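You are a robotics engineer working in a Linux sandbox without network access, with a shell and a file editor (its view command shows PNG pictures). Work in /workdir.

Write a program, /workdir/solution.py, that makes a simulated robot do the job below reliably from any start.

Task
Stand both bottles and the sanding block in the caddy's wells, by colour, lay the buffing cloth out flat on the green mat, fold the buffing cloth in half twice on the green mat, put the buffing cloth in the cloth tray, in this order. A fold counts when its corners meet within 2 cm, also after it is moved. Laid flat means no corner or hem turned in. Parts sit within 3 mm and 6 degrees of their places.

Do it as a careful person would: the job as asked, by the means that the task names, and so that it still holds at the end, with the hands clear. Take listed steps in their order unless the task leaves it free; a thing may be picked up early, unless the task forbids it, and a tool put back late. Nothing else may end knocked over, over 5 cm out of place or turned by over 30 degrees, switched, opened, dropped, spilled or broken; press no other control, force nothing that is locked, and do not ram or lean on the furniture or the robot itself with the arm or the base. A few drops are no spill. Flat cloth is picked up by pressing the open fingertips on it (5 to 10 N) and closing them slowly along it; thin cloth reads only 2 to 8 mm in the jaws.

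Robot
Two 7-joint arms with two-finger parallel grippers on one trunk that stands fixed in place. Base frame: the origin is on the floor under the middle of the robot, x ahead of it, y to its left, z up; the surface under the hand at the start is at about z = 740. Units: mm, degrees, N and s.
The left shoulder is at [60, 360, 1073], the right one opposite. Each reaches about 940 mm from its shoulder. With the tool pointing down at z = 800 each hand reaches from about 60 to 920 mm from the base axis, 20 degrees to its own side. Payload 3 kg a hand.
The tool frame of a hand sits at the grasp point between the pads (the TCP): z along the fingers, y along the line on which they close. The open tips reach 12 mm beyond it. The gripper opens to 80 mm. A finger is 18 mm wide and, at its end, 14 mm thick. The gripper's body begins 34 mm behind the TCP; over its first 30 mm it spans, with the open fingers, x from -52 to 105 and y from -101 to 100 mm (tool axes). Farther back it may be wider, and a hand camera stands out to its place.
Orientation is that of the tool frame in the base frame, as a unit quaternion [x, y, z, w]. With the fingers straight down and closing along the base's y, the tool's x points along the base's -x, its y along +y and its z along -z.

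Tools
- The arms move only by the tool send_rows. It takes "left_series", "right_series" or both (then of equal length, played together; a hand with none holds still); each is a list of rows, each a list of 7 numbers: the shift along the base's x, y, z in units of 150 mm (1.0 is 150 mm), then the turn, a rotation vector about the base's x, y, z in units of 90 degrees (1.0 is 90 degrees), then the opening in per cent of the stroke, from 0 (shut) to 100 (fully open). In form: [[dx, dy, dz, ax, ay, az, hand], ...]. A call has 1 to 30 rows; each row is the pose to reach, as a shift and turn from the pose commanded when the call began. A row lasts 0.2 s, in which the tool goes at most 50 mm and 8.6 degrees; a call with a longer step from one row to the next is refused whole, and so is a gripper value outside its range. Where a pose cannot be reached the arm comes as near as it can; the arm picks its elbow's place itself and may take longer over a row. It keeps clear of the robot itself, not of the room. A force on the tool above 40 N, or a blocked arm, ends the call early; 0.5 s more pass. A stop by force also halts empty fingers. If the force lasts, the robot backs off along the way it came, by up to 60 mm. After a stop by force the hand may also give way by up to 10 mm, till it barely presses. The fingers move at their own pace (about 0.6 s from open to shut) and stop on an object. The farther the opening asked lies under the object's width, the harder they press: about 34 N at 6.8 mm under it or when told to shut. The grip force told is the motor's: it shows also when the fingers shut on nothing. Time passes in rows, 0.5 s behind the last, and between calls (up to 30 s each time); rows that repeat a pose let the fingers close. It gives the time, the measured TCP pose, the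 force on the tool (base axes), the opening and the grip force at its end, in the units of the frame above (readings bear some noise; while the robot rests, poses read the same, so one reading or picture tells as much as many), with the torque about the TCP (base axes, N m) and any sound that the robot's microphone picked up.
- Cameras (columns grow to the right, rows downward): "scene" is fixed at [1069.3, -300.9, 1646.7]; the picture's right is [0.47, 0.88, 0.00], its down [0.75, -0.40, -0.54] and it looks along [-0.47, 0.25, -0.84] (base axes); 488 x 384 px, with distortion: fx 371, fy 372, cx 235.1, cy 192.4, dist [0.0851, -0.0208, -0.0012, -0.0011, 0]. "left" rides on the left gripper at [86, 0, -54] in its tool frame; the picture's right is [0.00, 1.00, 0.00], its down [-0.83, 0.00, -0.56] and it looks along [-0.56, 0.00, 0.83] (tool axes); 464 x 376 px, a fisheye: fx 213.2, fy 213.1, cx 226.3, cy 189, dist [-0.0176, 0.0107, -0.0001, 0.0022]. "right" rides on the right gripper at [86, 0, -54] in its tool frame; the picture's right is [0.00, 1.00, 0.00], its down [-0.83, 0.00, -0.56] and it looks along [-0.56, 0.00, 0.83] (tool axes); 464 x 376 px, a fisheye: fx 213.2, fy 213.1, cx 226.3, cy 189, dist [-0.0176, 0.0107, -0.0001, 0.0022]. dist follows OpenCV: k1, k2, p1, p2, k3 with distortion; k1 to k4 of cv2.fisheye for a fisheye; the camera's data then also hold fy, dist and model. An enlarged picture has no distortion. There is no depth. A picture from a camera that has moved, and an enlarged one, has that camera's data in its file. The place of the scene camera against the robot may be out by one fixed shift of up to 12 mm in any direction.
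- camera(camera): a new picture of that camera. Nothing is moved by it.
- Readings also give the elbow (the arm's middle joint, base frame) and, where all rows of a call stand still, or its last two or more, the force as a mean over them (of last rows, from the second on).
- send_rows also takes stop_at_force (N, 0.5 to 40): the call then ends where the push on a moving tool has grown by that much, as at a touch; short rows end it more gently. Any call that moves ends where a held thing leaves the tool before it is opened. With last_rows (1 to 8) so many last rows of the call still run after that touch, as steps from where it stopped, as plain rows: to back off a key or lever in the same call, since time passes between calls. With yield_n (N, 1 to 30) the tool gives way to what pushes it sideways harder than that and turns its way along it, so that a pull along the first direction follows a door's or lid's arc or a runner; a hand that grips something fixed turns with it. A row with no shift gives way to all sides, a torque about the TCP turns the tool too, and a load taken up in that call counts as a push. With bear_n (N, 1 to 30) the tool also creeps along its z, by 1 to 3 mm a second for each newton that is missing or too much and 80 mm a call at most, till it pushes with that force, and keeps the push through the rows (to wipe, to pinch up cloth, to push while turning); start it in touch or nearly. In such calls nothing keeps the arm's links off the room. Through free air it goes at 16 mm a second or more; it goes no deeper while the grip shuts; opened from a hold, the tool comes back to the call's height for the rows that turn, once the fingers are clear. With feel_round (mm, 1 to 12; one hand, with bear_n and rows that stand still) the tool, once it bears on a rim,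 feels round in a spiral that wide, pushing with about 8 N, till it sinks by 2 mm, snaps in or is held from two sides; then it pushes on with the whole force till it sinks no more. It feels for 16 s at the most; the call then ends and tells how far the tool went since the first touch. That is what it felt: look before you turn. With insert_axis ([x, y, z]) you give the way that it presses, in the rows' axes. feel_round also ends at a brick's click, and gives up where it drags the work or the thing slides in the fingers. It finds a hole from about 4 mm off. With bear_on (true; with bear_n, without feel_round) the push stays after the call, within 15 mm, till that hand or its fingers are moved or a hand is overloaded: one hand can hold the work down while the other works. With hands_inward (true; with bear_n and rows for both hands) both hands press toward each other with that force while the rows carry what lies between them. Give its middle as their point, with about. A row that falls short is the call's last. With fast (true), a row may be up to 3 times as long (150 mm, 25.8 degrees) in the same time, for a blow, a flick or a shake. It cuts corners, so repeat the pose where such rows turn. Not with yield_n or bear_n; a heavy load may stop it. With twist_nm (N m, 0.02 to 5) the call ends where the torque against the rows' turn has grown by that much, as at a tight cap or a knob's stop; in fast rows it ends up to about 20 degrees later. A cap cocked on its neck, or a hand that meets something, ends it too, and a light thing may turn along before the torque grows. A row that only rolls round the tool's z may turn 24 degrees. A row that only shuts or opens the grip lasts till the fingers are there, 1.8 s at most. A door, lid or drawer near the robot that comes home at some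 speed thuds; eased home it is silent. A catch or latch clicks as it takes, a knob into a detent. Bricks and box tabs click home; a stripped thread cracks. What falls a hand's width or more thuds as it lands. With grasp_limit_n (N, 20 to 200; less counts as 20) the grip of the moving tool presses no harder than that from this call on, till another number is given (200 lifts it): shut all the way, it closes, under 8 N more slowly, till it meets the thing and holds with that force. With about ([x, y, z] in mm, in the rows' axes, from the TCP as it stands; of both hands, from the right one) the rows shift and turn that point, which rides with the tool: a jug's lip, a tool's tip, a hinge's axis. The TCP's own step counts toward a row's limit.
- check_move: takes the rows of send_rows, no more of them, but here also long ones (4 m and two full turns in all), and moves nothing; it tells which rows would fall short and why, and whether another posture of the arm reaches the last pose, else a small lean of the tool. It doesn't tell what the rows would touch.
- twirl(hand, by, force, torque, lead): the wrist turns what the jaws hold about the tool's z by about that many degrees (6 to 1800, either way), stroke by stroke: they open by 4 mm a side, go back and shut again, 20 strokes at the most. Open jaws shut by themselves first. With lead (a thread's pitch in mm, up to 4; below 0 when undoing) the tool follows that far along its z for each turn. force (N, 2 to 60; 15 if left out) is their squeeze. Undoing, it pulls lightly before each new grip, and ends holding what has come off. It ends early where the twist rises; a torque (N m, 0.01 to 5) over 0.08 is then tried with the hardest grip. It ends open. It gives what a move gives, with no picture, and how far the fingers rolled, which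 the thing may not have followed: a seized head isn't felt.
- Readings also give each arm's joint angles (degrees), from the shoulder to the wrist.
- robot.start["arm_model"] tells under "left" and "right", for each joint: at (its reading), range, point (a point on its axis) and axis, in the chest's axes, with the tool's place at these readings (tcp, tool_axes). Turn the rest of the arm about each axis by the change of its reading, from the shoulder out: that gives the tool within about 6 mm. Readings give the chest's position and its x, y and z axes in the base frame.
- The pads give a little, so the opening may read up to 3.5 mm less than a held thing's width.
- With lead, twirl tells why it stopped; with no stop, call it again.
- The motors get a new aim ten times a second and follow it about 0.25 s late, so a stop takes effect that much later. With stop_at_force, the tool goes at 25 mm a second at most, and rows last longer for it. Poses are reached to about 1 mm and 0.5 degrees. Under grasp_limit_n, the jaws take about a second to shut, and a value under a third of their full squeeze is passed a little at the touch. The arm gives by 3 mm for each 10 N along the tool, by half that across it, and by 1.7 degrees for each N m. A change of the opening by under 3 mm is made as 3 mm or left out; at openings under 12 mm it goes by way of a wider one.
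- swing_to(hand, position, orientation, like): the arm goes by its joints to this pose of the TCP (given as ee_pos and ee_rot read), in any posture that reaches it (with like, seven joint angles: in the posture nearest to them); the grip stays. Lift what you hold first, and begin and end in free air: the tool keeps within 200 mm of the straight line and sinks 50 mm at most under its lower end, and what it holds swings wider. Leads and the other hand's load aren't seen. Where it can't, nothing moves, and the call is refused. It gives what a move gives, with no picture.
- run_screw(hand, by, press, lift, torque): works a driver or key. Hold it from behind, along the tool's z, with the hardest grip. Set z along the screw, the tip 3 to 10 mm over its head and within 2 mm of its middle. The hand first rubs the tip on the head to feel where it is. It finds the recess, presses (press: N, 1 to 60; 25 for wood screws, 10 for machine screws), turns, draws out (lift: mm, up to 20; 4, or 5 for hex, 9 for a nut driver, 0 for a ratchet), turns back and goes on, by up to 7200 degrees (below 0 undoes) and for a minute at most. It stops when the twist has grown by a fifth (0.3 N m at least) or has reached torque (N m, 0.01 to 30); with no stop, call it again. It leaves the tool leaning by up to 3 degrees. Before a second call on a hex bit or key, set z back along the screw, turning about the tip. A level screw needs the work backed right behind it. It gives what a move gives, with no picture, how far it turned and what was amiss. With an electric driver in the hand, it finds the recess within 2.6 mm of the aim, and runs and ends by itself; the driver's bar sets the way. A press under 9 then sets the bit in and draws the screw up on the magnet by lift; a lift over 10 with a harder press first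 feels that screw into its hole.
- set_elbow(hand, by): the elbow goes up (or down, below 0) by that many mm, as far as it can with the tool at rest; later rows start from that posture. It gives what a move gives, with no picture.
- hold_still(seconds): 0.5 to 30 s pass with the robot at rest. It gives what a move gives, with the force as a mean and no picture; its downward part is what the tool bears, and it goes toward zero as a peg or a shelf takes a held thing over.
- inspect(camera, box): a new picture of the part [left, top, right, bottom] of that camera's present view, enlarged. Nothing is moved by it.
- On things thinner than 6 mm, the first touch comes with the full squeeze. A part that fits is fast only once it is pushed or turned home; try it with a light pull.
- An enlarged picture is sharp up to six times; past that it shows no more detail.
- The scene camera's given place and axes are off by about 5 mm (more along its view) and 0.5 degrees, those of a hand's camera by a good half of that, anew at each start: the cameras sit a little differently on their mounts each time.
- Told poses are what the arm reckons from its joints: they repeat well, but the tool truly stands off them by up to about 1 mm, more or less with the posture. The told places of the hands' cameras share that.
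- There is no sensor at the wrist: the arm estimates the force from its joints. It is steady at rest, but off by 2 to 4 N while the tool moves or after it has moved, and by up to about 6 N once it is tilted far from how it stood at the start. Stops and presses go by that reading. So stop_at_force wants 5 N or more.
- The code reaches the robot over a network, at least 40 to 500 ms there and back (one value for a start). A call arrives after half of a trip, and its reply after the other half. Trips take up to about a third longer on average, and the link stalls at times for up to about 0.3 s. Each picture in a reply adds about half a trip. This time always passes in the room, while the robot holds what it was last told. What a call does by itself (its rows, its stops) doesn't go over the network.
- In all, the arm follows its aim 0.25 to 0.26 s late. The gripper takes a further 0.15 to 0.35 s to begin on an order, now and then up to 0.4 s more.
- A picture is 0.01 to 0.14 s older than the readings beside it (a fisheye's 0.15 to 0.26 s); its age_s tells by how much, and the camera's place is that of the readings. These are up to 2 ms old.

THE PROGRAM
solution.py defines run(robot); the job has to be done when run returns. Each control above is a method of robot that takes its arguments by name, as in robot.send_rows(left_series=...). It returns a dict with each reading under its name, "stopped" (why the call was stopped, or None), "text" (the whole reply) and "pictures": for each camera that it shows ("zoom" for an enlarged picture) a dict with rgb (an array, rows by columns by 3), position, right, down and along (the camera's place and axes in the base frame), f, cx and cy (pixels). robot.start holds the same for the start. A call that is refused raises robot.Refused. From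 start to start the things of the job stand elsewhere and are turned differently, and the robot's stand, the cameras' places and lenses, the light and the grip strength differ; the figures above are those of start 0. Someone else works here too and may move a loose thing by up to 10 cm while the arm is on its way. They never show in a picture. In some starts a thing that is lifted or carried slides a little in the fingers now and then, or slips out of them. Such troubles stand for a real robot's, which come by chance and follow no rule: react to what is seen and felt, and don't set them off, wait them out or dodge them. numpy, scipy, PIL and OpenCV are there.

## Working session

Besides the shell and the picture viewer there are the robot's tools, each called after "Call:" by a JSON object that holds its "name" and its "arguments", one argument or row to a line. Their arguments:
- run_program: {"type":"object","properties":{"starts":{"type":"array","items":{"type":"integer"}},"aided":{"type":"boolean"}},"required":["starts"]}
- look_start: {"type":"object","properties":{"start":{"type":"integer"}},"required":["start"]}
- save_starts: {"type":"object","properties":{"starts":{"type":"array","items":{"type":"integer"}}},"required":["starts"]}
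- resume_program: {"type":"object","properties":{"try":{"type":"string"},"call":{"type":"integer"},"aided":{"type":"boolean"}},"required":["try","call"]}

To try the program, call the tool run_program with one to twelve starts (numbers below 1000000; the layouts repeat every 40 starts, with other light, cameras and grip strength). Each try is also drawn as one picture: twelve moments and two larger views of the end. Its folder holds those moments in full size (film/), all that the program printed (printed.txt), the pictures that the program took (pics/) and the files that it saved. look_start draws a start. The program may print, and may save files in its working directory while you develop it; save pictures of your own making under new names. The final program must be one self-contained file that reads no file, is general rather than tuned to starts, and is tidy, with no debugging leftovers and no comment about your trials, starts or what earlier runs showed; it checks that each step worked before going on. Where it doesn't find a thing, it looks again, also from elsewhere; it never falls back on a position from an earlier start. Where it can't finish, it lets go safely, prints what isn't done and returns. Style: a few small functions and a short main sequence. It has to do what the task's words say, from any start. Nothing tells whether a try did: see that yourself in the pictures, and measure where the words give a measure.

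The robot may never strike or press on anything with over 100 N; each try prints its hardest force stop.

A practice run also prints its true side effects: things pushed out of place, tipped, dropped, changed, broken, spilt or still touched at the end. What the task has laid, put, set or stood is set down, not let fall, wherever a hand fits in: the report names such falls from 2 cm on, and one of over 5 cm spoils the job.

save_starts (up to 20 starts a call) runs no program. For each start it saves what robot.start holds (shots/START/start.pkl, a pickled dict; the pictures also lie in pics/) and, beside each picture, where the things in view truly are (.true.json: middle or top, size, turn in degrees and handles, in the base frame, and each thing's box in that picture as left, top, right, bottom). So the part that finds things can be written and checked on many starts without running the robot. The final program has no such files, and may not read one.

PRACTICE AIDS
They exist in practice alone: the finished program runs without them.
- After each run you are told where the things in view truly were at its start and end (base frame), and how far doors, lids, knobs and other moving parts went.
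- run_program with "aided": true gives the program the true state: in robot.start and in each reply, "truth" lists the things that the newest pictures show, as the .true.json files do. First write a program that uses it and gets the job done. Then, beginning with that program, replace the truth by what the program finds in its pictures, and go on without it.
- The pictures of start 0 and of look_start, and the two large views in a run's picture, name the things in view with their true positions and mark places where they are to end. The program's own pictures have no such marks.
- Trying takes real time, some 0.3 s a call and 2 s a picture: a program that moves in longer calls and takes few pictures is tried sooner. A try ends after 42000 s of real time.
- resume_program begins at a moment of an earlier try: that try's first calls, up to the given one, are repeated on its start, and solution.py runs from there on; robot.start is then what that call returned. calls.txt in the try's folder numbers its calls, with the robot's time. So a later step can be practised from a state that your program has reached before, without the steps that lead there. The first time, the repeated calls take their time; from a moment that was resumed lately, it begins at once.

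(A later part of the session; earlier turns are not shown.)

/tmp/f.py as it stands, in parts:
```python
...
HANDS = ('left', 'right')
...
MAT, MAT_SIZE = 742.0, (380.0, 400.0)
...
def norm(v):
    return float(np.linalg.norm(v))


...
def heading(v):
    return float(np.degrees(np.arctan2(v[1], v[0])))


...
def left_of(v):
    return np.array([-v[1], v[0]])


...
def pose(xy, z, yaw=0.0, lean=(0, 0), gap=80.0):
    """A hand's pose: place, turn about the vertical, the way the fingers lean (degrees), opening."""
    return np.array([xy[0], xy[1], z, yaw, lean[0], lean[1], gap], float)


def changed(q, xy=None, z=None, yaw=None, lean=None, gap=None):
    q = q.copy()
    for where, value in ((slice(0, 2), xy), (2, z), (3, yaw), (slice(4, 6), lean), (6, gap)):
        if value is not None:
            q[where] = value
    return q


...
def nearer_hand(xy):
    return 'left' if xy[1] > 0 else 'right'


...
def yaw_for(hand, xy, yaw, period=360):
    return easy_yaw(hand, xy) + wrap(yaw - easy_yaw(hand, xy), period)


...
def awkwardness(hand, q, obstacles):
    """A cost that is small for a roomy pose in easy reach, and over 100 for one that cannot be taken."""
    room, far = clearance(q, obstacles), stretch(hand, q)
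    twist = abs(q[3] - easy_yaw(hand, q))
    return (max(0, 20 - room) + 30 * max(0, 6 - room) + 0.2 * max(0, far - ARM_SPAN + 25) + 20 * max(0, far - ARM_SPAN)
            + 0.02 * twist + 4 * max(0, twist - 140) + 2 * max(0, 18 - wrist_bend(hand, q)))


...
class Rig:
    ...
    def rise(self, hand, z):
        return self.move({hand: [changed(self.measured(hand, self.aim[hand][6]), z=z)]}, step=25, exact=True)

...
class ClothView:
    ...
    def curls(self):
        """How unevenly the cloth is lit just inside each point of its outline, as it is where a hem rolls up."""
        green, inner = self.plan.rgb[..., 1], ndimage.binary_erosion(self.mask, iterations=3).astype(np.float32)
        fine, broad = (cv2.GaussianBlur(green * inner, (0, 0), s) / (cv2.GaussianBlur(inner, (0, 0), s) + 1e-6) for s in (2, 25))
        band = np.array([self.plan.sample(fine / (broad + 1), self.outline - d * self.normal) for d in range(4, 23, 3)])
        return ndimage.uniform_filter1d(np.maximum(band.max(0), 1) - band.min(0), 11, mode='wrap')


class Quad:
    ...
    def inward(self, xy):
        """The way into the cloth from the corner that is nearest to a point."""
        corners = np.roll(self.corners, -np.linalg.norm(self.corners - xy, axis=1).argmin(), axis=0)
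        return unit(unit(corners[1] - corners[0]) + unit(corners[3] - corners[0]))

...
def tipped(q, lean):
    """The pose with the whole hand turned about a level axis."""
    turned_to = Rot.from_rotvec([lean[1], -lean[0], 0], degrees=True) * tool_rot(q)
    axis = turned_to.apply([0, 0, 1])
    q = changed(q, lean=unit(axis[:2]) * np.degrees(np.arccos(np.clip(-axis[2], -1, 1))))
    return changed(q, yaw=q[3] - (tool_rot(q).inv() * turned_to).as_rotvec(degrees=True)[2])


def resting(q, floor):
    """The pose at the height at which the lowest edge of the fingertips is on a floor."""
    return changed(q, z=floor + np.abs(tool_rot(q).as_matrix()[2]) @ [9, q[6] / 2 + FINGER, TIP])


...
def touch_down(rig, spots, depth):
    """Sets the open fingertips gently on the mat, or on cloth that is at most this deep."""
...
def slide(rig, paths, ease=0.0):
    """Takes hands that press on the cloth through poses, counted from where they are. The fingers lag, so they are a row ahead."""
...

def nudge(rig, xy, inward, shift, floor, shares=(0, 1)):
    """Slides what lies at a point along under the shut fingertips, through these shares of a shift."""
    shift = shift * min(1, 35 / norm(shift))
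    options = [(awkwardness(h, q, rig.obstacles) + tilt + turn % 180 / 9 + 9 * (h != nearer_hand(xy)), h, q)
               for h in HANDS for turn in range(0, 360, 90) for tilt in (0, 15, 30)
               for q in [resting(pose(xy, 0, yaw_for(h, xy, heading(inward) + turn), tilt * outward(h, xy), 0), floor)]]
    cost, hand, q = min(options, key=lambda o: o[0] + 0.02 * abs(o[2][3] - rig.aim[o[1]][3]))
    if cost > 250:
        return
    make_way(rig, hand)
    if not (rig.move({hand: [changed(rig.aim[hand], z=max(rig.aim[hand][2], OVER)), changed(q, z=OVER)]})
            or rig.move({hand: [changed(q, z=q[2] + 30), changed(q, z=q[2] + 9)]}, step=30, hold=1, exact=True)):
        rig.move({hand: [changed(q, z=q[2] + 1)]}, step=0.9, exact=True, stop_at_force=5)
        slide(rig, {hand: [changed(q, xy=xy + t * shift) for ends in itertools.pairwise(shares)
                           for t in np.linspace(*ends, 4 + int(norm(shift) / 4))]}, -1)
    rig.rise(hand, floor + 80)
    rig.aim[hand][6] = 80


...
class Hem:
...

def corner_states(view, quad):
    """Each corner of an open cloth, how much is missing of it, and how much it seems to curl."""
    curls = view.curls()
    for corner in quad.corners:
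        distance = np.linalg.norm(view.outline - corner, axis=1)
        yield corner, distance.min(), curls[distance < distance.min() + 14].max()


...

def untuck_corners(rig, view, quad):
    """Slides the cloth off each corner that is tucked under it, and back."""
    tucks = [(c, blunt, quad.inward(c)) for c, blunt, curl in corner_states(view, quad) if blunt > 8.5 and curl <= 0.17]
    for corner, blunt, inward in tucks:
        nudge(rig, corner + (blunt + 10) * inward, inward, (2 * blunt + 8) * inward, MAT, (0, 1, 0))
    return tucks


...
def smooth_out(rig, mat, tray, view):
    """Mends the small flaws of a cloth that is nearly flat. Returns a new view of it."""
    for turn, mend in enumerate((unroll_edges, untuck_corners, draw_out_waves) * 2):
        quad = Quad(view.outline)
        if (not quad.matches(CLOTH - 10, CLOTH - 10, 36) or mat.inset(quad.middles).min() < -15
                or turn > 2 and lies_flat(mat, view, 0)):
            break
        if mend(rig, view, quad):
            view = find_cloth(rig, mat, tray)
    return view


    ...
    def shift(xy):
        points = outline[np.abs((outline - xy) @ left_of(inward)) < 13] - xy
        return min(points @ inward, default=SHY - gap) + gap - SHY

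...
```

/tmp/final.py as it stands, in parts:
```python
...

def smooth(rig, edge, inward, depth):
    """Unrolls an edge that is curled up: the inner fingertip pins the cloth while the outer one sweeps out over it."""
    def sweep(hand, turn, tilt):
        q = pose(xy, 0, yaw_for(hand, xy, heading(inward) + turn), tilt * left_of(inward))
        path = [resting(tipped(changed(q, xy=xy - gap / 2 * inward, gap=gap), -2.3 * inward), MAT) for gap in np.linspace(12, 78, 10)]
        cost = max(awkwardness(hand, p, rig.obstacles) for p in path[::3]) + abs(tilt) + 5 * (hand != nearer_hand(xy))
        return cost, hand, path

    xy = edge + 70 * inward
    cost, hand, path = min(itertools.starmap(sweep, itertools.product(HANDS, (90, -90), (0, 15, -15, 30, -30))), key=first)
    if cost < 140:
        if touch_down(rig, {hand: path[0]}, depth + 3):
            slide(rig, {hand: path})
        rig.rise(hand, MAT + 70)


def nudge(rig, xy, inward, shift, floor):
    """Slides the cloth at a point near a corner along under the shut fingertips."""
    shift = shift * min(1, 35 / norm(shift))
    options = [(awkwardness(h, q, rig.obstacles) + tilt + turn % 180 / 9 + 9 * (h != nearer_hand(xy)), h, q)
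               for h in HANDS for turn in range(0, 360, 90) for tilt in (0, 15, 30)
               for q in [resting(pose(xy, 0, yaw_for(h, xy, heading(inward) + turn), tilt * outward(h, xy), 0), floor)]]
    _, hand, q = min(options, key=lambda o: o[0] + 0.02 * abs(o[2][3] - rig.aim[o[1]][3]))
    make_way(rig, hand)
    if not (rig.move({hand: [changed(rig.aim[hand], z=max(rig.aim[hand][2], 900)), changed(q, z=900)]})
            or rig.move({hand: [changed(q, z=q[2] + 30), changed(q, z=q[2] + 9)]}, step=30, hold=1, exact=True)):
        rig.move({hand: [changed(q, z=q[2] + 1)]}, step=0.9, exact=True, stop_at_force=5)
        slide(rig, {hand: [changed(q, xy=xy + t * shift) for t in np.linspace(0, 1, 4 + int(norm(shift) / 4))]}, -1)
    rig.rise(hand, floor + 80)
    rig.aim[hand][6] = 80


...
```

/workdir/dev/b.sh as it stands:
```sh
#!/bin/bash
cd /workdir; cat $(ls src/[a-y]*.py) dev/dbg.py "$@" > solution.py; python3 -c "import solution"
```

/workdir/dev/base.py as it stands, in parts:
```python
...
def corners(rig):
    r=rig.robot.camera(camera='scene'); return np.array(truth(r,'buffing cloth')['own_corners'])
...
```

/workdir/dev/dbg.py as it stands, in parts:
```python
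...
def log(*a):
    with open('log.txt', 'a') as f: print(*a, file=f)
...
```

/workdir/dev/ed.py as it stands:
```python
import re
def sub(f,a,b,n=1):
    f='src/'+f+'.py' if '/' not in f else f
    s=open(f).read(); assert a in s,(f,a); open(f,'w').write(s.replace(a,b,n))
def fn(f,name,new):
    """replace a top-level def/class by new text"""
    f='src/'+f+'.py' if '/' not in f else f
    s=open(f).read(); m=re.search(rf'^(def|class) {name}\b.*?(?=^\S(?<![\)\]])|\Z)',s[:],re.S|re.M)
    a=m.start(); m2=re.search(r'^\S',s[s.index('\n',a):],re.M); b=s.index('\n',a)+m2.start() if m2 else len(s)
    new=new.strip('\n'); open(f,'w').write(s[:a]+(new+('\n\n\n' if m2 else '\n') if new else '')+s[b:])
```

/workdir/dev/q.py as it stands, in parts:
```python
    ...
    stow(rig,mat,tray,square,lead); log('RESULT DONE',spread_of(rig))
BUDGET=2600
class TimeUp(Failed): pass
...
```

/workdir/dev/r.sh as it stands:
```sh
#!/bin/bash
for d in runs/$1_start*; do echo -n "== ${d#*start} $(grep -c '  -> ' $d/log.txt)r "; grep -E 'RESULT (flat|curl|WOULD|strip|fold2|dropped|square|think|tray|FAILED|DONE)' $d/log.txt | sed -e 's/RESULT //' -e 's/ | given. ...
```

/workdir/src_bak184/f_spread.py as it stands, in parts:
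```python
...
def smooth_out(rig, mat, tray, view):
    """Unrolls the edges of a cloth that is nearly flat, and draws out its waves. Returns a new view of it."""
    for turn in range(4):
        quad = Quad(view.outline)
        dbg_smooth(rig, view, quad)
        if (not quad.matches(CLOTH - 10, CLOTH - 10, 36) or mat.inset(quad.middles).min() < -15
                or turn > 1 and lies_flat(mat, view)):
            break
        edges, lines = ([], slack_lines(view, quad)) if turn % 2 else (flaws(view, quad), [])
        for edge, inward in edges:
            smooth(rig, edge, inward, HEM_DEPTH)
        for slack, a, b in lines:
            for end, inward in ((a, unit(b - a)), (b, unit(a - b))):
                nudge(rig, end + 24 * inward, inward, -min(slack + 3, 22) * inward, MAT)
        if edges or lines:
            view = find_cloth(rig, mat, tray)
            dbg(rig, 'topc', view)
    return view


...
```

```bash
cd /workdir && cat > /tmp/e2.py <<'EOF'
import sys; sys.path.insert(0,'dev')
from ed import *
fn('f_spread','untuck_corners','')
fn('f_spread','corner_states','')
sub('f_spread','''    curls = view.curls()
    found = [(c, quad.inward(c)) for c, blunt, curl in corner_states(view, quad) if blunt > 8 and curl > 0.17]
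''','''    curls, distances = view.curls(), np.linalg.norm(quad.corners[:, None] - view.outline, axis=2)
    found = [(c, quad.inward(c)) for c, d in zip(quad.corners, distances) if d.min() > 8 and curls[d < d.min() + 14].max() > 0.17]
''')
sub('f_spread','(unroll_edges, untuck_corners, draw_out_waves) * 2','(unroll_edges, draw_out_waves) * 2')
sub('f_spread','or turn > 2 and lies_flat','or turn > 1 and lies_flat')
sub('e_hold','floor, shares=(0, 1)):','floor):')
sub('e_hold','under the shut fingertips, through these shares of a shift.','under the shut fingertips.')
sub('e_hold','''[changed(q, xy=xy + t * shift) for ends in itertools.pairwise(shares)
                           for t in np.linspace(*ends, 4 + int(norm(shift) / 4))]}, -1)''','''[changed(q, xy=xy + t * shift) for t in np.linspace(0, 1, 4 + int(norm(shift) / 4))]}, -1)''')
fn('e_hold','smooth','''
def smooth(rig, edge, inward, depth):
    """Unrolls an edge that is curled up: the inner fingertip pins the cloth, while the outer one sweeps over it."""
    def sweep(hand, turn, lean):
        q = pose(xy, 0, yaw_for(hand, xy, heading(inward) + turn), lean * left_of(inward))
        path = [resting(tipped(changed(q, xy=xy - gap / 2 * inward, gap=gap), -2.3 * inward), MAT) for gap in np.linspace(12, 78, 10)]
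        return max(awkwardness(hand, p, rig.obstacles) for p in path[::3]) + abs(lean) + 5 * (hand != nearer_hand(xy)), hand, path

    xy = edge + 70 * inward
    cost, hand, path = min(itertools.starmap(sweep, itertools.product(HANDS, (90, -90), (0, 15, -15, 30, -30))), key=first)
    log('  smooth', hand, edge.round(), round(cost))
    if cost < 140:
        if touch_down(rig, {hand: path[0]}, depth + 3):
            slide(rig, {hand: path})
        rig.rise(hand, MAT + 70)
''')
sub('dev/q.py','BUDGET=2600','BUDGET=6000')
EOF
python3 /tmp/e2.py && python3 dev/final.py /tmp/f.py && grep -n 'smooth(\|nudge(' src/*.py | cut -c1-140; dev/b.sh dev/q.py
```

```text
undefined set()
unused ['_', '__init__', 'c2', 'signal']
   calibrate {'place'}
   spread_cloth {'c2'}
   lay_end_over {'cost'}
1941 lines; over 130: 18
src/c2_parts.py:176:        nudge(rig, part.place[:2], away, 35 * away, BENCH + part.shape.top - 3)
src/e_hold.py:156:def smooth(rig, edge, inward, depth):
src/e_hold.py:172:def nudge(rig, xy, inward, shift, floor):
src/f_spread.py:208:        smooth(rig, edge, inward, HEM_DEPTH)
src/f_spread.py:216:            nudge(rig, end + 24 * inward, inward, -min(slack + 3, 22) * inward, MAT)
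src/f_spread.py:227:        dbg_smooth(rig, view, quad)
src/g_fold.py:42:        smooth(rig, corner + inset * along + 6 * across, across, END_DEPTH)
src/g_fold.py:43:    smooth(rig, corner + 6 * along + 18 * across, along, END_DEPTH)
src/g_fold.py:198:                nudge(rig, stack.top[:2] + 22 * inward, inward, shift, MAT)
src/g_fold.py:214:            smooth(rig, stack.top[:2], inward, END_DEPTH)
src/g_fold.py:218:            nudge(rig, stack.top[:2] + 24 * inward, inward, 1.15 * shift[:2] - inward, floor)
```

Call:
{"name": "run_program", "arguments": {
  "starts": [86,88,94,95,96,82,83,85,87,90,92,97],
  "aided": true
}}

```text
start 86: the program ran to its end; ended at 5051 s after 2306 calls; force stops 4, the hardest at 43 N; side effects: none; picture: runs/186_start86/film.png
truly, at the start (base frame, mm): polish bottle middle [523.0, 111.0, 790.0], turned 143.0 degrees; sealant bottle middle [874.0, 12.0, 786.0], turned 113.0 degrees; sanding block middle [604.0, 213.0, 763.0], turned -174.0 degrees; buffing cloth middle [796.0, -281.0, 759.0], its own corners [[747.0, -244.0, 743.0], [695.0, -300.0, 768.0], [840.0, -295.0, 743.0], [838.0, -186.0, 743.0]], 27% lying open; green mat top [748.0, -235.0, 742.0], turned -104.0 degrees; cloth tray top [692.0, -598.0, 744.0], turned -119.0 degrees
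truly, at the end (base frame, mm): polish bottle middle [683.0, 59.0, 798.0], turned -176.0 degrees; sealant bottle middle [741.0, 44.0, 794.0], turned -177.0 degrees; sanding block middle [800.0, 30.0, 771.0], turned -14.0 degrees; buffing cloth middle [641.0, -200.0, 748.0], its own corners [[593.0, -61.0, 742.0], [553.0, -317.0, 752.0], [553.0, -334.0, 743.0], [619.0, -81.0, 743.0]], 46% lying open; green mat top [748.0, -235.0, 742.0], turned -104.0 degrees; cloth tray top [692.0, -598.0, 744.0], turned -119.0 degrees
The job is not done: time

start 88: the program ran to its end; ended at 4535 s after 1689 calls; force stops 2, the hardest at 67 N; side effects: none; picture: runs/186_start88/film.png
truly, at the start (base frame, mm): polish bottle middle [382.0, 305.0, 790.0], turned 10.0 degrees; sealant bottle middle [746.0, 487.0, 786.0], turned 31.0 degrees; sanding block middle [570.0, 453.0, 763.0], turned -23.0 degrees; buffing cloth middle [795.0, 211.0, 761.0], its own corners [[737.0, 230.0, 743.0], [708.0, 159.0, 754.0], [852.0, 227.0, 746.0], [837.0, 322.0, 754.0]], 24% lying open; green mat top [728.0, 127.0, 742.0], turned -80.0 degrees; cloth tray top [667.0, -244.0, 744.0], turned -74.0 degrees; blue test lead middle [531.0, 743.0, 742.0]; red test lead middle [548.0, 644.0, 742.0]; cloth tray middle [667.0, -244.0, 752.0], turned -74.0 degrees
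truly, at the end (base frame, mm): polish bottle middle [552.0, 370.0, 798.0], turned 57.0 degrees; sealant bottle middle [610.0, 381.0, 794.0], turned 65.0 degrees; sanding block middle [670.0, 391.0, 771.0], turned 10.0 degrees; buffing cloth middle [680.0, -229.0, 750.0], its own corners [[601.0, -158.0, 746.0], [614.0, -157.0, 747.0], [604.0, -173.0, 755.0], [608.0, -166.0, 745.0]], 26% lying open; green mat top [728.0, 127.0, 742.0], turned -80.0 degrees; cloth tray top [667.0, -244.0, 744.0], turned -74.0 degrees
The job is not done: time

start 94: the program ran to its end; ended at 669 s after 321 calls; force stops 0; side effects: none; picture: runs/186_start94/film.png
truly, at the start (base frame, mm): polish bottle middle [871.0, -199.0, 790.0], turned -47.0 degrees; sealant bottle middle [648.0, -206.0, 786.0], turned 137.0 degrees; sanding block middle [717.0, -303.0, 763.0], turned -109.0 degrees; buffing cloth middle [632.0, 199.0, 761.0], its own corners [[674.0, 166.0, 743.0], [711.0, 243.0, 762.0], [582.0, 173.0, 743.0], [610.0, 106.0, 743.0]], 22% lying open; green mat top [709.0, 166.0, 742.0], turned 81.0 degrees; cloth tray top [820.0, 501.0, 744.0], turned 94.0 degrees; red plug middle [605.0, -339.0, 746.0], turned 81.0 degrees; polishing caddy middle [738.0, -111.0, 754.0], turned 171.0 degrees; right lamp cluster middle [498.0, -394.0, 804.0], turned 81.0 degrees; red plug middle [598.0, -388.0, 746.0], turned 81.0 degrees; red test lead middle [719.0, -382.0, 742.0]; blue plug middle [590.0, -438.0, 746.0], turned 81.0 degrees; cloth tray middle [820.0, 501.0, 752.0], turned 94.0 degrees; blue plug middle [583.0, -487.0, 746.0], turned 81.0 degrees; blue test lead middle [704.0, -481.0, 742.0]; green plug middle [575.0, -537.0, 746.0],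 turned 81.0 degrees
truly, at the end (base frame, mm): polish bottle middle [799.0, -121.0, 798.0], turned -19.0 degrees; sealant bottle middle [743.0, -112.0, 794.0], turned 92.0 degrees; sanding block middle [681.0, -103.0, 771.0], turned -8.0 degrees; buffing cloth middle [830.0, 510.0, 748.0], its own corners [[775.0, 432.0, 754.0], [777.0, 426.0, 747.0], [777.0, 426.0, 746.0], [774.0, 429.0, 745.0]], 27% lying open; green mat top [709.0, 166.0, 742.0], turned 81.0 degrees; cloth tray top [820.0, 501.0, 744.0], turned 94.0 degrees; wiring chart middle [305.0, -572.0, 930.0], turned 81.0 degrees; right lamp cluster middle [498.0, -394.0, 804.0], turned 81.0 degrees; breakout box middle [458.0, -595.0, 786.0], turned 81.0 degrees

start 95: the program ran to its end; ended at 4946 s after 2243 calls; force stops 5, the hardest at 53 N; side effects: none; picture: runs/186_start95/film.png
truly, at the start (base frame, mm): polish bottle middle [963.0, -306.0, 790.0], turned 12.0 degrees; sealant bottle middle [618.0, -353.0, 786.0], turned -155.0 degrees; sanding block middle [696.0, -257.0, 763.0], turned -53.0 degrees; buffing cloth middle [751.0, 13.0, 763.0], its own corners [[817.0, -12.0, 743.0], [830.0, 69.0, 770.0], [699.0, -29.0, 749.0], [746.0, -82.0, 745.0]], 22% lying open; green mat top [724.0, 32.0, 742.0], turned 98.0 degrees; cloth tray top [680.0, 388.0, 744.0], turned 114.0 degrees; wiring chart middle [545.0, -790.0, 930.0], turned 98.0 degrees; cloth tray middle [680.0, 388.0, 752.0], turned 114.0 degrees; right lamp cluster middle [679.0, -565.0, 804.0], turned 98.0 degrees; breakout box middle [699.0, -769.0, 786.0], turned 98.0 degrees
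truly, at the end (base frame, mm): polish bottle middle [892.0, -217.0, 798.0], turned -21.0 degrees; sealant bottle middle [835.0, -225.0, 794.0], turned 154.0 degrees; sanding block middle [772.0, -234.0, 771.0], turned -172.0 degrees; buffing cloth middle [689.0, 397.0, 750.0], its own corners [[666.0, 311.0, 757.0], [666.0, 300.0, 748.0], [667.0, 300.0, 755.0], [680.0, 298.0, 752.0]], 25% lying open; green mat top [724.0, 32.0, 742.0], turned 98.0 degrees; cloth tray top [680.0, 388.0, 744.0], turned 114.0 degrees
The job is not done: time

start 96: the program ran to its end; ended at 5233 s after 2022 calls; force stops 1, the hardest at 52 N; side effects: none; picture: runs/186_start96/film.png
truly, at the start (base frame, mm): polish bottle middle [577.0, 441.0, 790.0], turned 43.0 degrees; sealant bottle middle [776.0, 553.0, 786.0], turned -138.0 degrees; sanding block middle [706.0, 540.0, 763.0], turned -161.0 degrees; buffing cloth middle [726.0, 51.0, 761.0], its own corners [[687.0, 90.0, 743.0], [637.0, 21.0, 757.0], [748.0, 90.0, 748.0], [761.0, 142.0, 745.0]], 20% lying open; green mat top [739.0, 107.0, 742.0], turned -79.0 degrees; cloth tray top [715.0, -262.0, 744.0], turned -65.0 degrees; blue test lead middle [530.0, 719.0, 742.0]; red test lead middle [549.0, 621.0, 742.0]
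truly, at the end (base frame, mm): polish bottle middle [558.0, 348.0, 798.0], turned 60.0 degrees; sealant bottle middle [616.0, 359.0, 794.0], turned 130.0 degrees; sanding block middle [677.0, 371.0, 771.0], turned 11.0 degrees; buffing cloth middle [635.0, 72.0, 749.0], its own corners [[828.0, 84.0, 743.0], [644.0, 230.0, 743.0], [445.0, 70.0, 743.0], [650.0, -8.0, 745.0]], 69% lying open; green mat top [739.0, 107.0, 742.0], turned -79.0 degrees; cloth tray top [715.0, -262.0, 744.0], turned -65.0 degrees
The job is not done: time

start 82: the program ran to its end; ended at 792 s after 372 calls; force stops 1, the hardest at 70 N; side effects: none; picture: runs/186_start82/film.png
truly, at the start (base frame, mm): polish bottle middle [721.0, -370.0, 790.0], turned 135.0 degrees; sealant bottle middle [567.0, -362.0, 786.0], turned -12.0 degrees; sanding block middle [612.0, -292.0, 763.0], turned 175.0 degrees; buffing cloth middle [644.0, 59.0, 766.0], its own corners [[698.0, 51.0, 743.0], [709.0, 137.0, 757.0], [622.0, 4.0, 762.0], [640.0, -50.0, 743.0]], 21% lying open; green mat top [634.0, 75.0, 742.0], turned 92.0 degrees; cloth tray top [601.0, 428.0, 744.0], turned 91.0 degrees; wiring chart middle [367.0, -723.0, 930.0], turned 92.0 degrees; left lamp cluster middle [536.0, -923.0, 804.0], turned 92.0 degrees; breakout box middle [521.0, -719.0, 786.0], turned 92.0 degrees; green plug middle [626.0, -641.0, 746.0], turned 92.0 degrees; blue plug middle [625.0, -591.0, 746.0], turned 92.0 degrees; right lamp cluster middle [525.0, -514.0, 804.0], turned 92.0 degrees; blue plug middle [623.0, -541.0, 746.0], turned 92.0 degrees; cloth tray middle [601.0, 428.0, 752.0], turned 91.0 degrees; red plug middle [622.0, -491.0, 746.0], turned 92.0 degrees
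truly, at the end (base frame, mm): polish bottle middle [774.0, -191.0, 798.0], turned 124.0 degrees; sealant bottle middle [716.0, -192.0, 794.0], turned 77.0 degrees; sanding block middle [654.0, -195.0, 771.0], turned -178.0 degrees; buffing cloth middle [608.0, 436.0, 749.0], its own corners [[543.0, 365.0, 745.0], [544.0, 366.0, 754.0], [559.0, 363.0, 754.0], [546.0, 358.0, 750.0]], 25% lying open; green mat top [634.0, 75.0, 742.0], turned 92.0 degrees; cloth tray top [601.0, 428.0, 744.0], turned 91.0 degrees; right lamp cluster middle [525.0, -514.0, 804.0], turned 92.0 degrees; wiring chart middle [367.0, -723.0, 930.0], turned 92.0 degrees

start 83: the program ran to its end; ended at 2571 s after 1093 calls; force stops 2, the hardest at 49 N; side effects: none; picture: runs/186_start83/film.png
truly, at the start (base frame, mm): polish bottle middle [803.0, -376.0, 790.0], turned 156.0 degrees; sealant bottle middle [525.0, -371.0, 786.0], turned -92.0 degrees; sanding block middle [627.0, -382.0, 763.0], turned -106.0 degrees; buffing cloth middle [662.0, -12.0, 762.0], its own corners [[716.0, -37.0, 743.0], [752.0, 25.0, 758.0], [599.0, -42.0, 743.0], [603.0, -103.0, 747.0]], 23% lying open; green mat top [650.0, -18.0, 742.0], turned 93.0 degrees; cloth tray top [747.0, 352.0, 744.0], turned 92.0 degrees; wiring chart middle [408.0, -823.0, 930.0], turned 93.0 degrees; right lamp cluster middle [559.0, -609.0, 804.0], turned 93.0 degrees; breakout box middle [562.0, -814.0, 786.0], turned 93.0 degrees; cloth tray middle [747.0, 352.0, 752.0], turned 92.0 degrees
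truly, at the end (base frame, mm): polish bottle middle [799.0, -280.0, 798.0], turned 100.0 degrees; sealant bottle middle [740.0, -284.0, 794.0], turned -69.0 degrees; sanding block middle [678.0, -286.0, 771.0], turned -177.0 degrees; buffing cloth middle [761.0, 369.0, 748.0], its own corners [[703.0, 286.0, 751.0], [701.0, 290.0, 745.0], [702.0, 294.0, 762.0], [701.0, 289.0, 752.0]], 26% lying open; green mat top [650.0, -18.0, 742.0], turned 93.0 degrees; cloth tray top [747.0, 352.0, 744.0], turned 92.0 degrees; right lamp cluster middle [559.0, -609.0, 804.0], turned 93.0 degrees

start 85: the program ran to its end; ended at 5252 s after 2081 calls; force stops 0; side effects: none; picture: runs/186_start85/film.png
truly, at the start (base frame, mm): polish bottle middle [763.0, -383.0, 790.0], turned -50.0 degrees; sealant bottle middle [537.0, -292.0, 786.0], turned -34.0 degrees; sanding block middle [659.0, -336.0, 763.0], turned -30.0 degrees; buffing cloth middle [646.0, 117.0, 762.0], its own corners [[696.0, 48.0, 743.0], [738.0, 115.0, 757.0], [568.0, 120.0, 743.0], [608.0, 59.0, 754.0]], 24% lying open; green mat top [686.0, 50.0, 742.0], turned 86.0 degrees; cloth tray top [773.0, 383.0, 744.0], turned 80.0 degrees; right lamp cluster middle [518.0, -525.0, 804.0], turned 86.0 degrees; red plug middle [621.0, -462.0, 746.0], turned 86.0 degrees; polishing caddy middle [736.0, -225.0, 754.0], turned 176.0 degrees; red plug middle [617.0, -512.0, 746.0], turned 86.0 degrees; cloth tray middle [773.0, 383.0, 752.0], turned 80.0 degrees; blue plug middle [613.0, -562.0, 746.0], turned 86.0 degrees; red test lead middle [737.0, -496.0, 742.0]; blue plug middle [610.0, -612.0, 746.0], turned 86.0 degrees
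truly, at the end (base frame, mm): polish bottle middle [799.0, -230.0, 798.0], turned -75.0 degrees; sealant bottle middle [741.0, -224.0, 794.0], turned -69.0 degrees; sanding block middle [679.0, -220.0, 771.0], turned -4.0 degrees; buffing cloth middle [783.0, 396.0, 749.0], its own corners [[699.0, 348.0, 759.0], [704.0, 342.0, 750.0], [711.0, 327.0, 745.0], [706.0, 327.0, 745.0]], 26% lying open; green mat top [686.0, 50.0, 742.0], turned 86.0 degrees; cloth tray top [773.0, 383.0, 744.0], turned 80.0 degrees; right lamp cluster middle [518.0, -525.0, 804.0], turned 86.0 degrees; wiring chart middle [339.0, -717.0, 930.0], turned 86.0 degrees
The job is not done: time

start 87: the program ran to its end; ended at 1560 s after 629 calls; force stops 0; side effects: none; picture: runs/186_start87/film.png
truly, at the start (base frame, mm): polish bottle middle [906.0, -379.0, 790.0], turned 58.0 degrees; sealant bottle middle [674.0, -315.0, 786.0], turned 119.0 degrees; sanding block middle [645.0, -244.0, 763.0], turned -7.0 degrees; buffing cloth middle [686.0, 74.0, 761.0], its own corners [[751.0, 57.0, 743.0], [772.0, 139.0, 759.0], [653.0, 61.0, 759.0], [629.0, -25.0, 752.0]], 23% lying open; green mat top [705.0, 66.0, 742.0], turned 96.0 degrees; cloth tray top [700.0, 440.0, 744.0], turned 76.0 degrees; right lamp cluster middle [640.0, -529.0, 804.0], turned 96.0 degrees; cloth tray middle [700.0, 440.0, 752.0], turned 76.0 degrees; red plug middle [730.0, -449.0, 746.0], turned 96.0 degrees; polishing caddy middle [802.0, -195.0, 754.0], turned -174.0 degrees
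truly, at the end (base frame, mm): polish bottle middle [865.0, -189.0, 798.0], turned 133.0 degrees; sealant bottle middle [806.0, -196.0, 794.0], turned 57.0 degrees; sanding block middle [744.0, -202.0, 771.0], turned 5.0 degrees; buffing cloth middle [711.0, 458.0, 750.0], its own corners [[627.0, 407.0, 747.0], [627.0, 407.0, 745.0], [628.0, 412.0, 751.0], [628.0, 407.0, 748.0]], 24% lying open; green mat top [705.0, 66.0, 742.0], turned 96.0 degrees; cloth tray top [700.0, 440.0, 744.0], turned 76.0 degrees; wiring chart middle [498.0, -750.0, 930.0], turned 96.0 degrees; right lamp cluster middle [640.0, -529.0, 804.0], turned 96.0 degrees

start 90: the program ran to its end; ended at 760 s after 328 calls; force stops 4, the hardest at 42 N; side effects: none; picture: runs/186_start90/film.png
truly, at the start (base frame, mm): polish bottle middle [723.0, -358.0, 790.0], turned -23.0 degrees; sealant bottle middle [512.0, -224.0, 786.0], turned -68.0 degrees; sanding block middle [518.0, -330.0, 763.0], turned 68.0 degrees; buffing cloth middle [532.0, 72.0, 763.0], its own corners [[583.0, 62.0, 743.0], [606.0, 138.0, 762.0], [506.0, 39.0, 754.0], [528.0, -27.0, 746.0]], 21% lying open; green mat top [627.0, 96.0, 742.0], turned 87.0 degrees; cloth tray top [695.0, 418.0, 744.0], turned 85.0 degrees; wiring chart middle [290.0, -675.0, 930.0], turned 87.0 degrees; breakout box middle [445.0, -685.0, 786.0], turned 87.0 degrees; left lamp cluster middle [441.0, -890.0, 804.0], turned 87.0 degrees; green plug middle [556.0, -616.0, 746.0], turned 87.0 degrees; right lamp cluster middle [466.0, -481.0, 804.0], turned 87.0 degrees; blue plug middle [559.0, -566.0, 746.0], turned 87.0 degrees; blue plug middle [562.0, -517.0, 746.0], turned 87.0 degrees; cloth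 tray middle [695.0, 418.0, 752.0], turned 85.0 degrees; red plug middle [565.0, -467.0, 746.0], turned 87.0 degrees; blue test lead middle [679.0, -549.0, 742.0]
truly, at the end (base frame, mm): polish bottle middle [723.0, -358.0, 790.0], turned -23.0 degrees; sealant bottle middle [512.0, -224.0, 786.0], turned -68.0 degrees; sanding block middle [518.0, -330.0, 763.0], turned 68.0 degrees; buffing cloth middle [532.0, 72.0, 763.0], its own corners [[583.0, 62.0, 743.0], [606.0, 138.0, 762.0], [506.0, 39.0, 754.0], [528.0, -27.0, 746.0]], 21% lying open; green mat top [627.0, 96.0, 742.0], turned 87.0 degrees; cloth tray top [695.0, 418.0, 744.0], turned 85.0 degrees; right lamp cluster middle [466.0, -481.0, 804.0], turned 87.0 degrees; wiring chart middle [290.0, -675.0, 930.0], turned 87.0 degrees
The job is not done: not in the caddy: sanding block, sealant bottle, polish bottle

start 92: the program ran to its end; ended at 4673 s after 1968 calls; force stops 3, the hardest at 46 N; side effects: none; picture: runs/186_start92/film.png
truly, at the start (base frame, mm): polish bottle middle [434.0, 390.0, 790.0], turned -80.0 degrees; sealant bottle middle [597.0, 360.0, 786.0], turned -23.0 degrees; sanding block middle [666.0, 415.0, 763.0], turned 30.0 degrees; buffing cloth middle [685.0, 35.0, 764.0], its own corners [[624.0, 109.0, 743.0], [599.0, 32.0, 760.0], [769.0, 46.0, 743.0], [734.0, 107.0, 764.0]], 22% lying open; green mat top [680.0, 2.0, 742.0], turned -88.0 degrees; cloth tray top [650.0, -344.0, 744.0], turned -91.0 degrees; polishing caddy middle [600.0, 270.0, 754.0], turned 2.0 degrees; red test lead middle [570.0, 539.0, 742.0]; red plug middle [690.0, 518.0, 746.0], turned -88.0 degrees; red plug middle [688.0, 568.0, 746.0], turned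 -88.0 degrees; right lamp cluster middle [785.0, 591.0, 804.0], turned -88.0 degrees; cloth tray middle [650.0, -344.0, 752.0], turned -91.0 degrees; blue test lead middle [567.0, 639.0, 742.0]; blue plug middle [686.0, 618.0, 746.0], turned -88.0 degrees; blue plug middle [685.0, 668.0, 746.0], turned -88.0 degrees; green plug middle [683.0, 718.0, 746.0], turned -88.0 degrees
truly, at the end (base frame, mm): polish bottle middle [538.0, 267.0, 798.0], turned -55.0 degrees; sealant bottle middle [596.0, 269.0, 794.0], turned 12.0 degrees; sanding block middle [658.0, 272.0, 771.0], turned 2.0 degrees; buffing cloth middle [638.0, 81.0, 750.0], its own corners [[593.0, 160.0, 745.0], [608.0, 151.0, 765.0], [614.0, 184.0, 750.0], [593.0, 162.0, 748.0]], 27% lying open; green mat top [680.0, 2.0, 742.0], turned -88.0 degrees; cloth tray top [650.0, -344.0, 744.0], turned -91.0 degrees
The job is not done: time

start 97: the program ran to its end; ended at 3202 s after 1234 calls; force stops 3, the hardest at 58 N; side effects: none; picture: runs/186_start97/film.png
truly, at the start (base frame, mm): polish bottle middle [415.0, 230.0, 790.0], turned 165.0 degrees; sealant bottle middle [756.0, 223.0, 786.0], turned -2.0 degrees; sanding block middle [703.0, 303.0, 763.0], turned -20.0 degrees; buffing cloth middle [708.0, -157.0, 763.0], its own corners [[641.0, -127.0, 743.0], [624.0, -213.0, 756.0], [750.0, -129.0, 743.0], [723.0, -56.0, 744.0]], 23% lying open; green mat top [688.0, -132.0, 742.0], turned -95.0 degrees; cloth tray top [635.0, -473.0, 744.0], turned -107.0 degrees; polishing caddy middle [640.0, 143.0, 754.0], turned -5.0 degrees; red test lead middle [641.0, 414.0, 742.0]; red plug middle [757.0, 379.0, 746.0], turned -95.0 degrees; red plug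 middle [761.0, 429.0, 746.0], turned -95.0 degrees; right lamp cluster middle [860.0, 441.0, 804.0], turned -95.0 degrees; blue plug middle [765.0, 479.0, 746.0], turned -95.0 degrees; blue test lead middle [648.0, 513.0, 742.0]; cloth tray middle [635.0, -473.0, 752.0], turned -107.0 degrees; blue plug middle [769.0, 529.0, 746.0], turned -95.0 degrees
truly, at the end (base frame, mm): polish bottle middle [578.0, 149.0, 798.0], turned 165.0 degrees; sealant bottle middle [636.0, 143.0, 794.0], turned 63.0 degrees; sanding block middle [698.0, 138.0, 771.0], turned -4.0 degrees; buffing cloth middle [643.0, -486.0, 750.0], its own corners [[623.0, -393.0, 755.0], [609.0, -404.0, 751.0], [603.0, -394.0, 756.0], [609.0, -397.0, 760.0]], 26% lying open; green mat top [688.0, -132.0, 742.0], turned -95.0 degrees; cloth tray top [636.0, -473.0, 744.0], turned -107.0 degrees
```

```bash
cd /workdir; dev/r.sh 186
```

```text
== 82 3r F0.96;B 4,-9,6;A 12,-18,-2 et11;B 6,-7,8;A 13,-10,-2 et12;f 3.0 3.0 30;SQ 6,-5,8 -8,-17,12 -11,-5,14 =19/23~21 n91 es12 eh7;SQ 10,-3,5 4,-16,8 3,1,9 =16/18~10 es11;T 7,-4,6 3,-24,7 -1,-17,8 =24/25~20 es14;T 7,-2,5 3,-16,9 -1,-1,9 =16/18~11 es14;DONE (16, 18);
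== 83 24r F0.98;B -3,-7,-2;A 7,-4,1;B 3,0,1;A 14,4,-1;f 2.6 3.7 30;SQ 2,-4,1 2,-10,5 -36,-8,2 =38/38~30 n68 et17 es8;SQ 3,-3,0 4,-6,3 -7,9,18 =18/23~23 n80 es10;SQ 3,-3,0 9,-11,3 -2,9,9 =23/24~20 n92;SQ 5,-5,-1 12,-15,3 2,5,8 =23/23~22 n93;FAILED the corners of the folded cloth do not meet;F0.99;B 1,-10,9;A 20,-4,8 n77;B 0,3,10;A 20,3,9 n78 et12;A 23,8,8 n79 et11;f 3.1 9.0 30;SQ 0,0,11 -21,2,9 -26,-1,31 =26/40~37 n85 es15;SQ 0,-1,8 -14,3,7 -21,6,17 =22/28~25 n88;SQ 4,-2,6 -1,1,7 -2,1,18 =7/18~16 n90;T 3,-1,7 -1,-1,9 -12,-2,20 =15/23~24 n87;T 4,-1,6 1,0,7 -4,-2,17 =8/17~17 n90;DONE (8, 17);
== 85 45r F1.0;B 4,-7,8;A 6,3,0;B 2,-0,8;A 9,3,-1;f 2.7 2.4 30;SQ 1,-1,4 10,-19,10 -1,-21,15 =21/25~26 n81;SQ 1,-1,4 12,-17,3 2,-14,3 =21/21~18;SQ 1,-1,4 10,-16,4 -4,0,4 =22/22~21;FAILED the corners of the folded cloth do not meet;F0.96;B 1,-9,8;A 6,5,-2;B 4,-1,9;A 8,6,-3;f 2.7 3.7 30;SQ 2,-3,9 13,-13,12 -6,-10,9 =20/22~20;FAILED the corners of the folded cloth do not meet;F0.96;B 3,-9,1;A 18,4,7;B 2,-2,1;f 2.4 10.9 30;SQ 3,-5,0 -14,-2,-4 -27,-2,8 =30/31~32 n89 es9 eh10;SQ 4,-4,0 -12,-3,-3 -26,1,3 =31/31~29 n89 eh9;SQ 5,-5,0 1,-4,0 -3,-1,6 =9/10~12;T 7,-6,1 3,-6,2 -17,1,4 =25/25~24 n93;T 16,-9,0 14,-7,2 -2,-1,5 =20/20~19;FAILED the corners of the folded cloth do not meet;F0.98;B 6,-4,-2 eb9;A 19,-14,2 n84 et22;B 15,-0,1 eb7;A 25,17,1 n77 et22;B 11,-1,-1;D 2.0;B 3,9,2;A 14,22,6 n71 et12 eb8;B 8,-1,0;f 2.7 3.7 30;SQ -14,25,-4 6,5,11 -4,-14,13 =40/44~28 n91 eh42;SQ -14,28,-2 10,9,6 2,-8,7 =39/40~21 eh46;FAILED the corners of the folded cloth do not meet;F0.96;B 3,-3,-1;A 18,2,13;B 4,-0,1;D 2.0;B -2,-0,0;A 9,-3,14 eb7;B 3,1,1;A 14,5,15;f 2.7 9.9 30;SQ 2,-4,0 -3,2,-1 -19,3,17 =22/28~25 n83 es16 eh10 eb7;SQ 1,-4,1 -1,5,-1 -15,9,13 =21/24~20 n88 es11 eh10;SQ 6,-6,-1 8,1,-3 -4,6,11 =15/19~15 n91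 es10 eh10;T 4,-4,0 4,2,1 -21,15,12 =32/34~28 n86 es10 eh10;T 13,-10,-5 14,-5,-5 -5,6,9 =24/28~22 n90 es11 eh14;FAILED the corners of the folded cloth do not meet;
== 86 53r F0.99;B 2,-11,1;A 15,0,12;B -2,0,2;f 2.5 3.0 25;SQ -4,-4,2 2,-6,1 -14,-6,20 =16/25~25 n77 et16 es14;SQ -3,-1,2 3,3,0 -2,14,7 =15/16~21 n92 es12 eh12;FAILED the corners of the folded cloth do not meet;F0.96;FAILED the first fold was not made;F0.97;B 3,-10,-3;A 13,1,11;B 2,-4,0;D 2.2;B 0,-7,0;A 8,14,13;B 0,0,2;A 9,13,2;A 11,13,2;A 11,13,2;FAILED the corners of the first fold do not meet;F0.94;B -5,-9,15;A 12,-4,-1;B -1,-1,15;A 17,3,-4;f 2.5 3.2 25;SQ -14,6,11 10,-5,19 -4,-5,13 =27/28~20 n79 et7 es13 eh14;SQ -12,8,5 12,-0,7 -3,1,6 =25/25~18 eh13;T -15,6,10 -2,-7,13 -18,2,9 =19/20~22 n90 eh14;T -14,7,7 1,-5,12 -15,3,7 =19/20~19 n92 eh12;T -14,7,7 2,-6,12 -12,3,7 =20/21~19 n93 eh9;FAILED the corners of the folded cloth do not meet;F0.95;FAILED the first fold was not made;F0.95;B 12,18,-8 et15 eb13;A 12,-3,11 n80;B 13,23,-5 et16 eb14;A 17,3,9 n83;B 18,28,-1 n84 et15 eb21;B 17,28,-1 n84 et15 eb21;A 17,3,9 n82;B 17,28,-1 et14 eb21;A 17,3,9 n81;FAILED the second fold was not made;
== 87 8r F0.96;B 0,-4,4;A 2,-2,2;B 2,-0,3;A 10,4,6;f 2.8 2.8 30;SQ 2,-2,2 0,-3,4 -9,-3,9 =10/13~13;T 0,0,2 -1,-1,4 -14,4,5 =15/16~14;T 0,0,2 -0,-1,3 -5,0,6 =5/8~8;DONE (5, 8);
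== 88 40r F0.96;FAILED the first fold was not made;F0.97;B -2,1,1;A 11,-3,5 et30 eb7;B -2,1,1;A 21,33,0 et34;B -2,1,1;A 19,34,0 et34 eb7;B -2,1,1;A 19,34,0 et35 eb7;A 37,34,22 n68 et35;A 32,36,2 n78 et36;FAILED the second fold was not made;F0.99;B -0,-1,1;A 9,-2,1;B -1,4,2;A 13,3,3;f 2.9 2.7 30;SQ -1,0,2 5,-3,6 -3,-8,7 =9/11~15 n92;SQ -2,1,1 3,2,4 -3,2,4 =6/6~12;T 0,1,2 3,0,5 -23,11,-2 =28/29~28 es12;T 5,-2,1 14,-8,7 -3,1,2 =19/19~19;FAILED the corners of the folded cloth do not meet;F0.98;FAILED the first fold was not made;F0.95;B 2,16,4;A 5,-5,12;B -1,11,4;A 15,1,16;f 2.7 2.3 15;SQ -1,10,4 0,2,4 -14,5,18 =15/24~22 n89 es7;SQ -0,11,3 1,5,4 -14,9,11 =17/20~17 eb7;SQ 2,11,3 4,6,3 -7,10,12 =12/17~14 eb8;T -0,6,3 -10,-9,6 -32,0,12 =32/34~35 n92 eh10;T 9,6,1 8,-7,2 -7,5,10 =19/20~18 es9 eh13;FAILED the corners of the folded cloth do not meet;
== 90 0r 
== 92 51r F0.99;B 4,-14,10 n85;A 11,-3,2;B -1,-2,10;A 14,2,1;f 1.9 4.3 30;SQ 0,-5,10 4,-21,11 -94,-46,4 =104/104~23 n82 et100 es10;SQ -0,-4,11 5,-19,12 -96,-44,4 =106/106~22 n81 et105 es13;SQ -6,8,9 0,-7,12 -98,-38,3 =106/106~19 n73 et103 es18 eh8;FAILED a corner of the cloth is turned in;F0.99;B 4,-15,2;A 12,1,2;B 3,-2,0;f 2.5 2.9 30;SQ -0,-6,3 9,-6,13 -4,-10,13 =13/17~18 n79 eh13;SQ -1,-3,2 10,-1,9 1,-3,10 =11/14~13 n93 eh10;T 2,-5,2 9,-5,13 -7,-5,14 =16/17~18 n91 eh9;T 4,-5,0 13,-4,12 -2,-4,13 =15/18~17 n92 eh10;FAILED the corners of the folded cloth do not meet;F0.96;B -7,3,6;A 9,8,12;B -1,5,9;A 13,7,10 n82;f 3.1 3.4 30;SQ -5,2,6 3,-9,4 -21,-30,29 =37/47~38 n74 et12 es22;SQ -4,2,6 7,-12,4 -1,-17,24 =19/29~27 n87 es12 eh8;SQ -3,3,1 9,2,1 1,-2,22 =12/23~19 n86 es13 eh11;FAILED a corner of the cloth is turned in;F0.96;B 5,-5,-1;A 23,20,-1 n79 et13;B 2,1,2;A 14,-2,4 et10;f 3.0 2.2 30;SQ 4,-2,2 -7,5,15 -36,-14,27 =41/48~40 n80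 et10 es16;SQ 5,-2,1 -4,12,5 -11,3,11 =17/19~19 n88;SQ 5,-2,2 -4,10,7 -6,-3,10 =15/16~15 n89;T 5,-3,2 -3,8,8 -11,-9,9 =18/18~20 n84;T 4,-2,1 -1,8,9 -9,-5,9 =15/16~18 n88;FAILED a corner of the cloth is turned in;F0.97;B -8,-10,-7 n74 et12;A 7,13,2;B -10,1,0 n80 et13;A 6,11,3;B -10,5,-1 n78 et16;A 6,7,3;A 5,6,3;f 2.5 10.2 25;SQ -10,3,1 3,-5,5 -36,-16,15 =40/42~43 n78 et12 es10 eh9;SQ 2,1,3 30,-12,5 -4,-17,20 =34/37~35 n86 et7;FAILED a corner of the cloth is turned in;
== 94 3r F0.99;B -3,-14,3;A 10,-2,6;B 1,-2,1;A 13,3,5;f 2.9 3.1 30;SQ 0,-5,2 -1,-7,7 -8,-18,10 =20/22~22 n84;SQ 3,-2,1 1,-3,3 -3,-5,7 =6/9~11;T 2,-3,1 2,-3,4 -12,-3,9 =13/15~18 n92;T 4,-2,1 4,-2,2 -3,-2,9 =6/10~11;DONE (6, 10);
== 95 34r F0.98;B -2,-10,2;A 7,-3,4;B -2,0,2;A 10,3,3;A 12,3,4;f 2.5 2.8 30;SQ -3,-2,4 14,-17,0 -59,-20,18 =72/74~48 n79 et28 es9 eh8;SQ -3,-2,4 15,-17,0 4,-10,12 =23/24~22 n91 es10;SQ -3,-2,4 16,-17,0 -0,-5,11 =24/24~22 n93 es7;FAILED the corners of the folded cloth do not meet;F0.98;B 2,-7,1;A 14,14,-2;B 5,1,1;A 11,8,1;f 2.5 2.5 30;SQ -1,-5,1 4,-14,15 -72,-19,9 =76/76~8 n61 et72 es20;FAILED a corner of the cloth is turned in;F0.96;B 12,-21,-4 eb11;A -4,26,13 eb19;B 2,-11,3 eb11;A 2,25,9 eb19;B 4,-8,7 eb9;A 6,23,9 eb16;B 4,-3,9 eb9;D 1.8;B -0,-6,7 eb8;A 9,18,6 eb10;B 1,-1,9 eb8;A 11,19,5 eb10;D 1.8;B -1,-4,9;A -0,1,11 n80 eb14;B 1,-1,9;A 8,16,12 n83 eb16;f 2.5 3.5 30;SQ -0,-3,4 -13,12,14 -1,-5,25 =21/26~20 n76 et17 es17 eh21 eb16;SQ -1,-4,2 11,11,-2 17,12,15 =25/28~17 n88 es16 eh23 eb16;T -2,-9,1 33,-3,0 19,-8,23 =35/35~24 n85 es19 eh35 eb32;T -3,-9,2 36,-1,0 23,-5,19 =40/40~20 n83 es17 eh37 eb34;FAILED a corner of the cloth is turned in;F0.98;B -0,-14,12;A 12,2,4;B 4,-8,13 n84;B 1,-3,15 n84;f 2.5 2.5 30;SQ -2,-7,12 -42,-18,20 -51,-46,21 =69/72~25 n83 et51 es45 eh13;SQ -2,2,15 -45,3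,13 -46,-23,10 =51/52~37 n68 et38 es52 eh16;SQ 6,26,10 -39,33,20 -43,15,10 =51/55~25 n66 et43 es59 eh22;FAILED a corner of the cloth is turned in;F0.98;B -17,-16,17 n79 et8;A 11,14,3;B -9,-10,19 n82 et10 eb7;A 17,22,0;B -6,-9,18 n84 et11;A 15,14,3;A 15,13,3;f 2.5 2.3 30;SQ -11,-11,19 -22,6,10 -33,-16,26 =37/45~87 n72 et73 es39 eh24;SQ -5,-6,16 -22,22,-7 -31,10,25 =33/41~35 n81 et11 es22 eh22;SQ 15,-5,8 11,10,0 -5,7,26 =24/31~28 n82 es13 eh20;FAILED a corner of the cloth is turned in;F0.99;B 0,0,8;A 18,4,4 n77;B 3,1,9;f 2.5 2.8 30;SQ -1,1,7 12,-3,2 -0,-8,14 =14/18~22 n86 es11 eh9 eb9;SQ -1,-0,6 14,-4,0 5,-6,9 =16/17~13 es8 eh9;T 1,-1,7 10,-10,4 -9,-6,9 =19/20~19 n93;FAILED the corners of the folded cloth do not meet;
== 96 53r F0.98;B 5,-2,5;A 9,14,10;A 10,12,9;A 11,12,10;B 5,-2,5;A 11,11,10;A 11,10,10;A 11,10,10;B 5,-2,5;A 11,10,10;A 11,10,9;A 10,8,9;A 11,9,10;FAILED the second fold was not made;FAILED the cloth does not lie flat;
== 97 40r F0.95;B 4,-9,0;A 20,-4,7 n75;B -0,1,1;A 19,-1,8 n76;f 3.1 2.5 30;SQ -1,-0,2 -2,-5,4 -15,-11,13 =18/23~24 n87 es9;SQ 2,1,1 8,2,2 0,-1,10 =8/11~14;T 0,-1,1 0,-4,3 -14,-3,12 =14/19~19 es8;T 1,-1,1 9,-4,0 -4,-3,10 =13/17~17;FAILED the corners of the folded cloth do not meet;F0.95;B -0,-9,-1 eb12;A 5,1,-5 eb12;B 3,-9,3 eb12;A 7,5,-4 eb12;B 1,-6,5 eb10;f 2.8 3.4 30;SQ -0,-8,4 5,-14,-7 -6,-20,-3 =21/21~20 n82 eh11 eb11;SQ 1,-6,5 9,-12,-5 -2,-10,-3 =15/16~17 eh8 eb10;SQ 1,-5,5 10,-12,-3 -4,-5,1 =15/16~17 eh8 eb9;T -2,-7,4 7,-21,0 -11,-19,-3 =22/22~20 n89 eh8 eb11;T -1,-7,4 8,-18,-1 -7,-9,-5 =20/20~15 es7 eh11 eb11;DONE (20, 20);
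```

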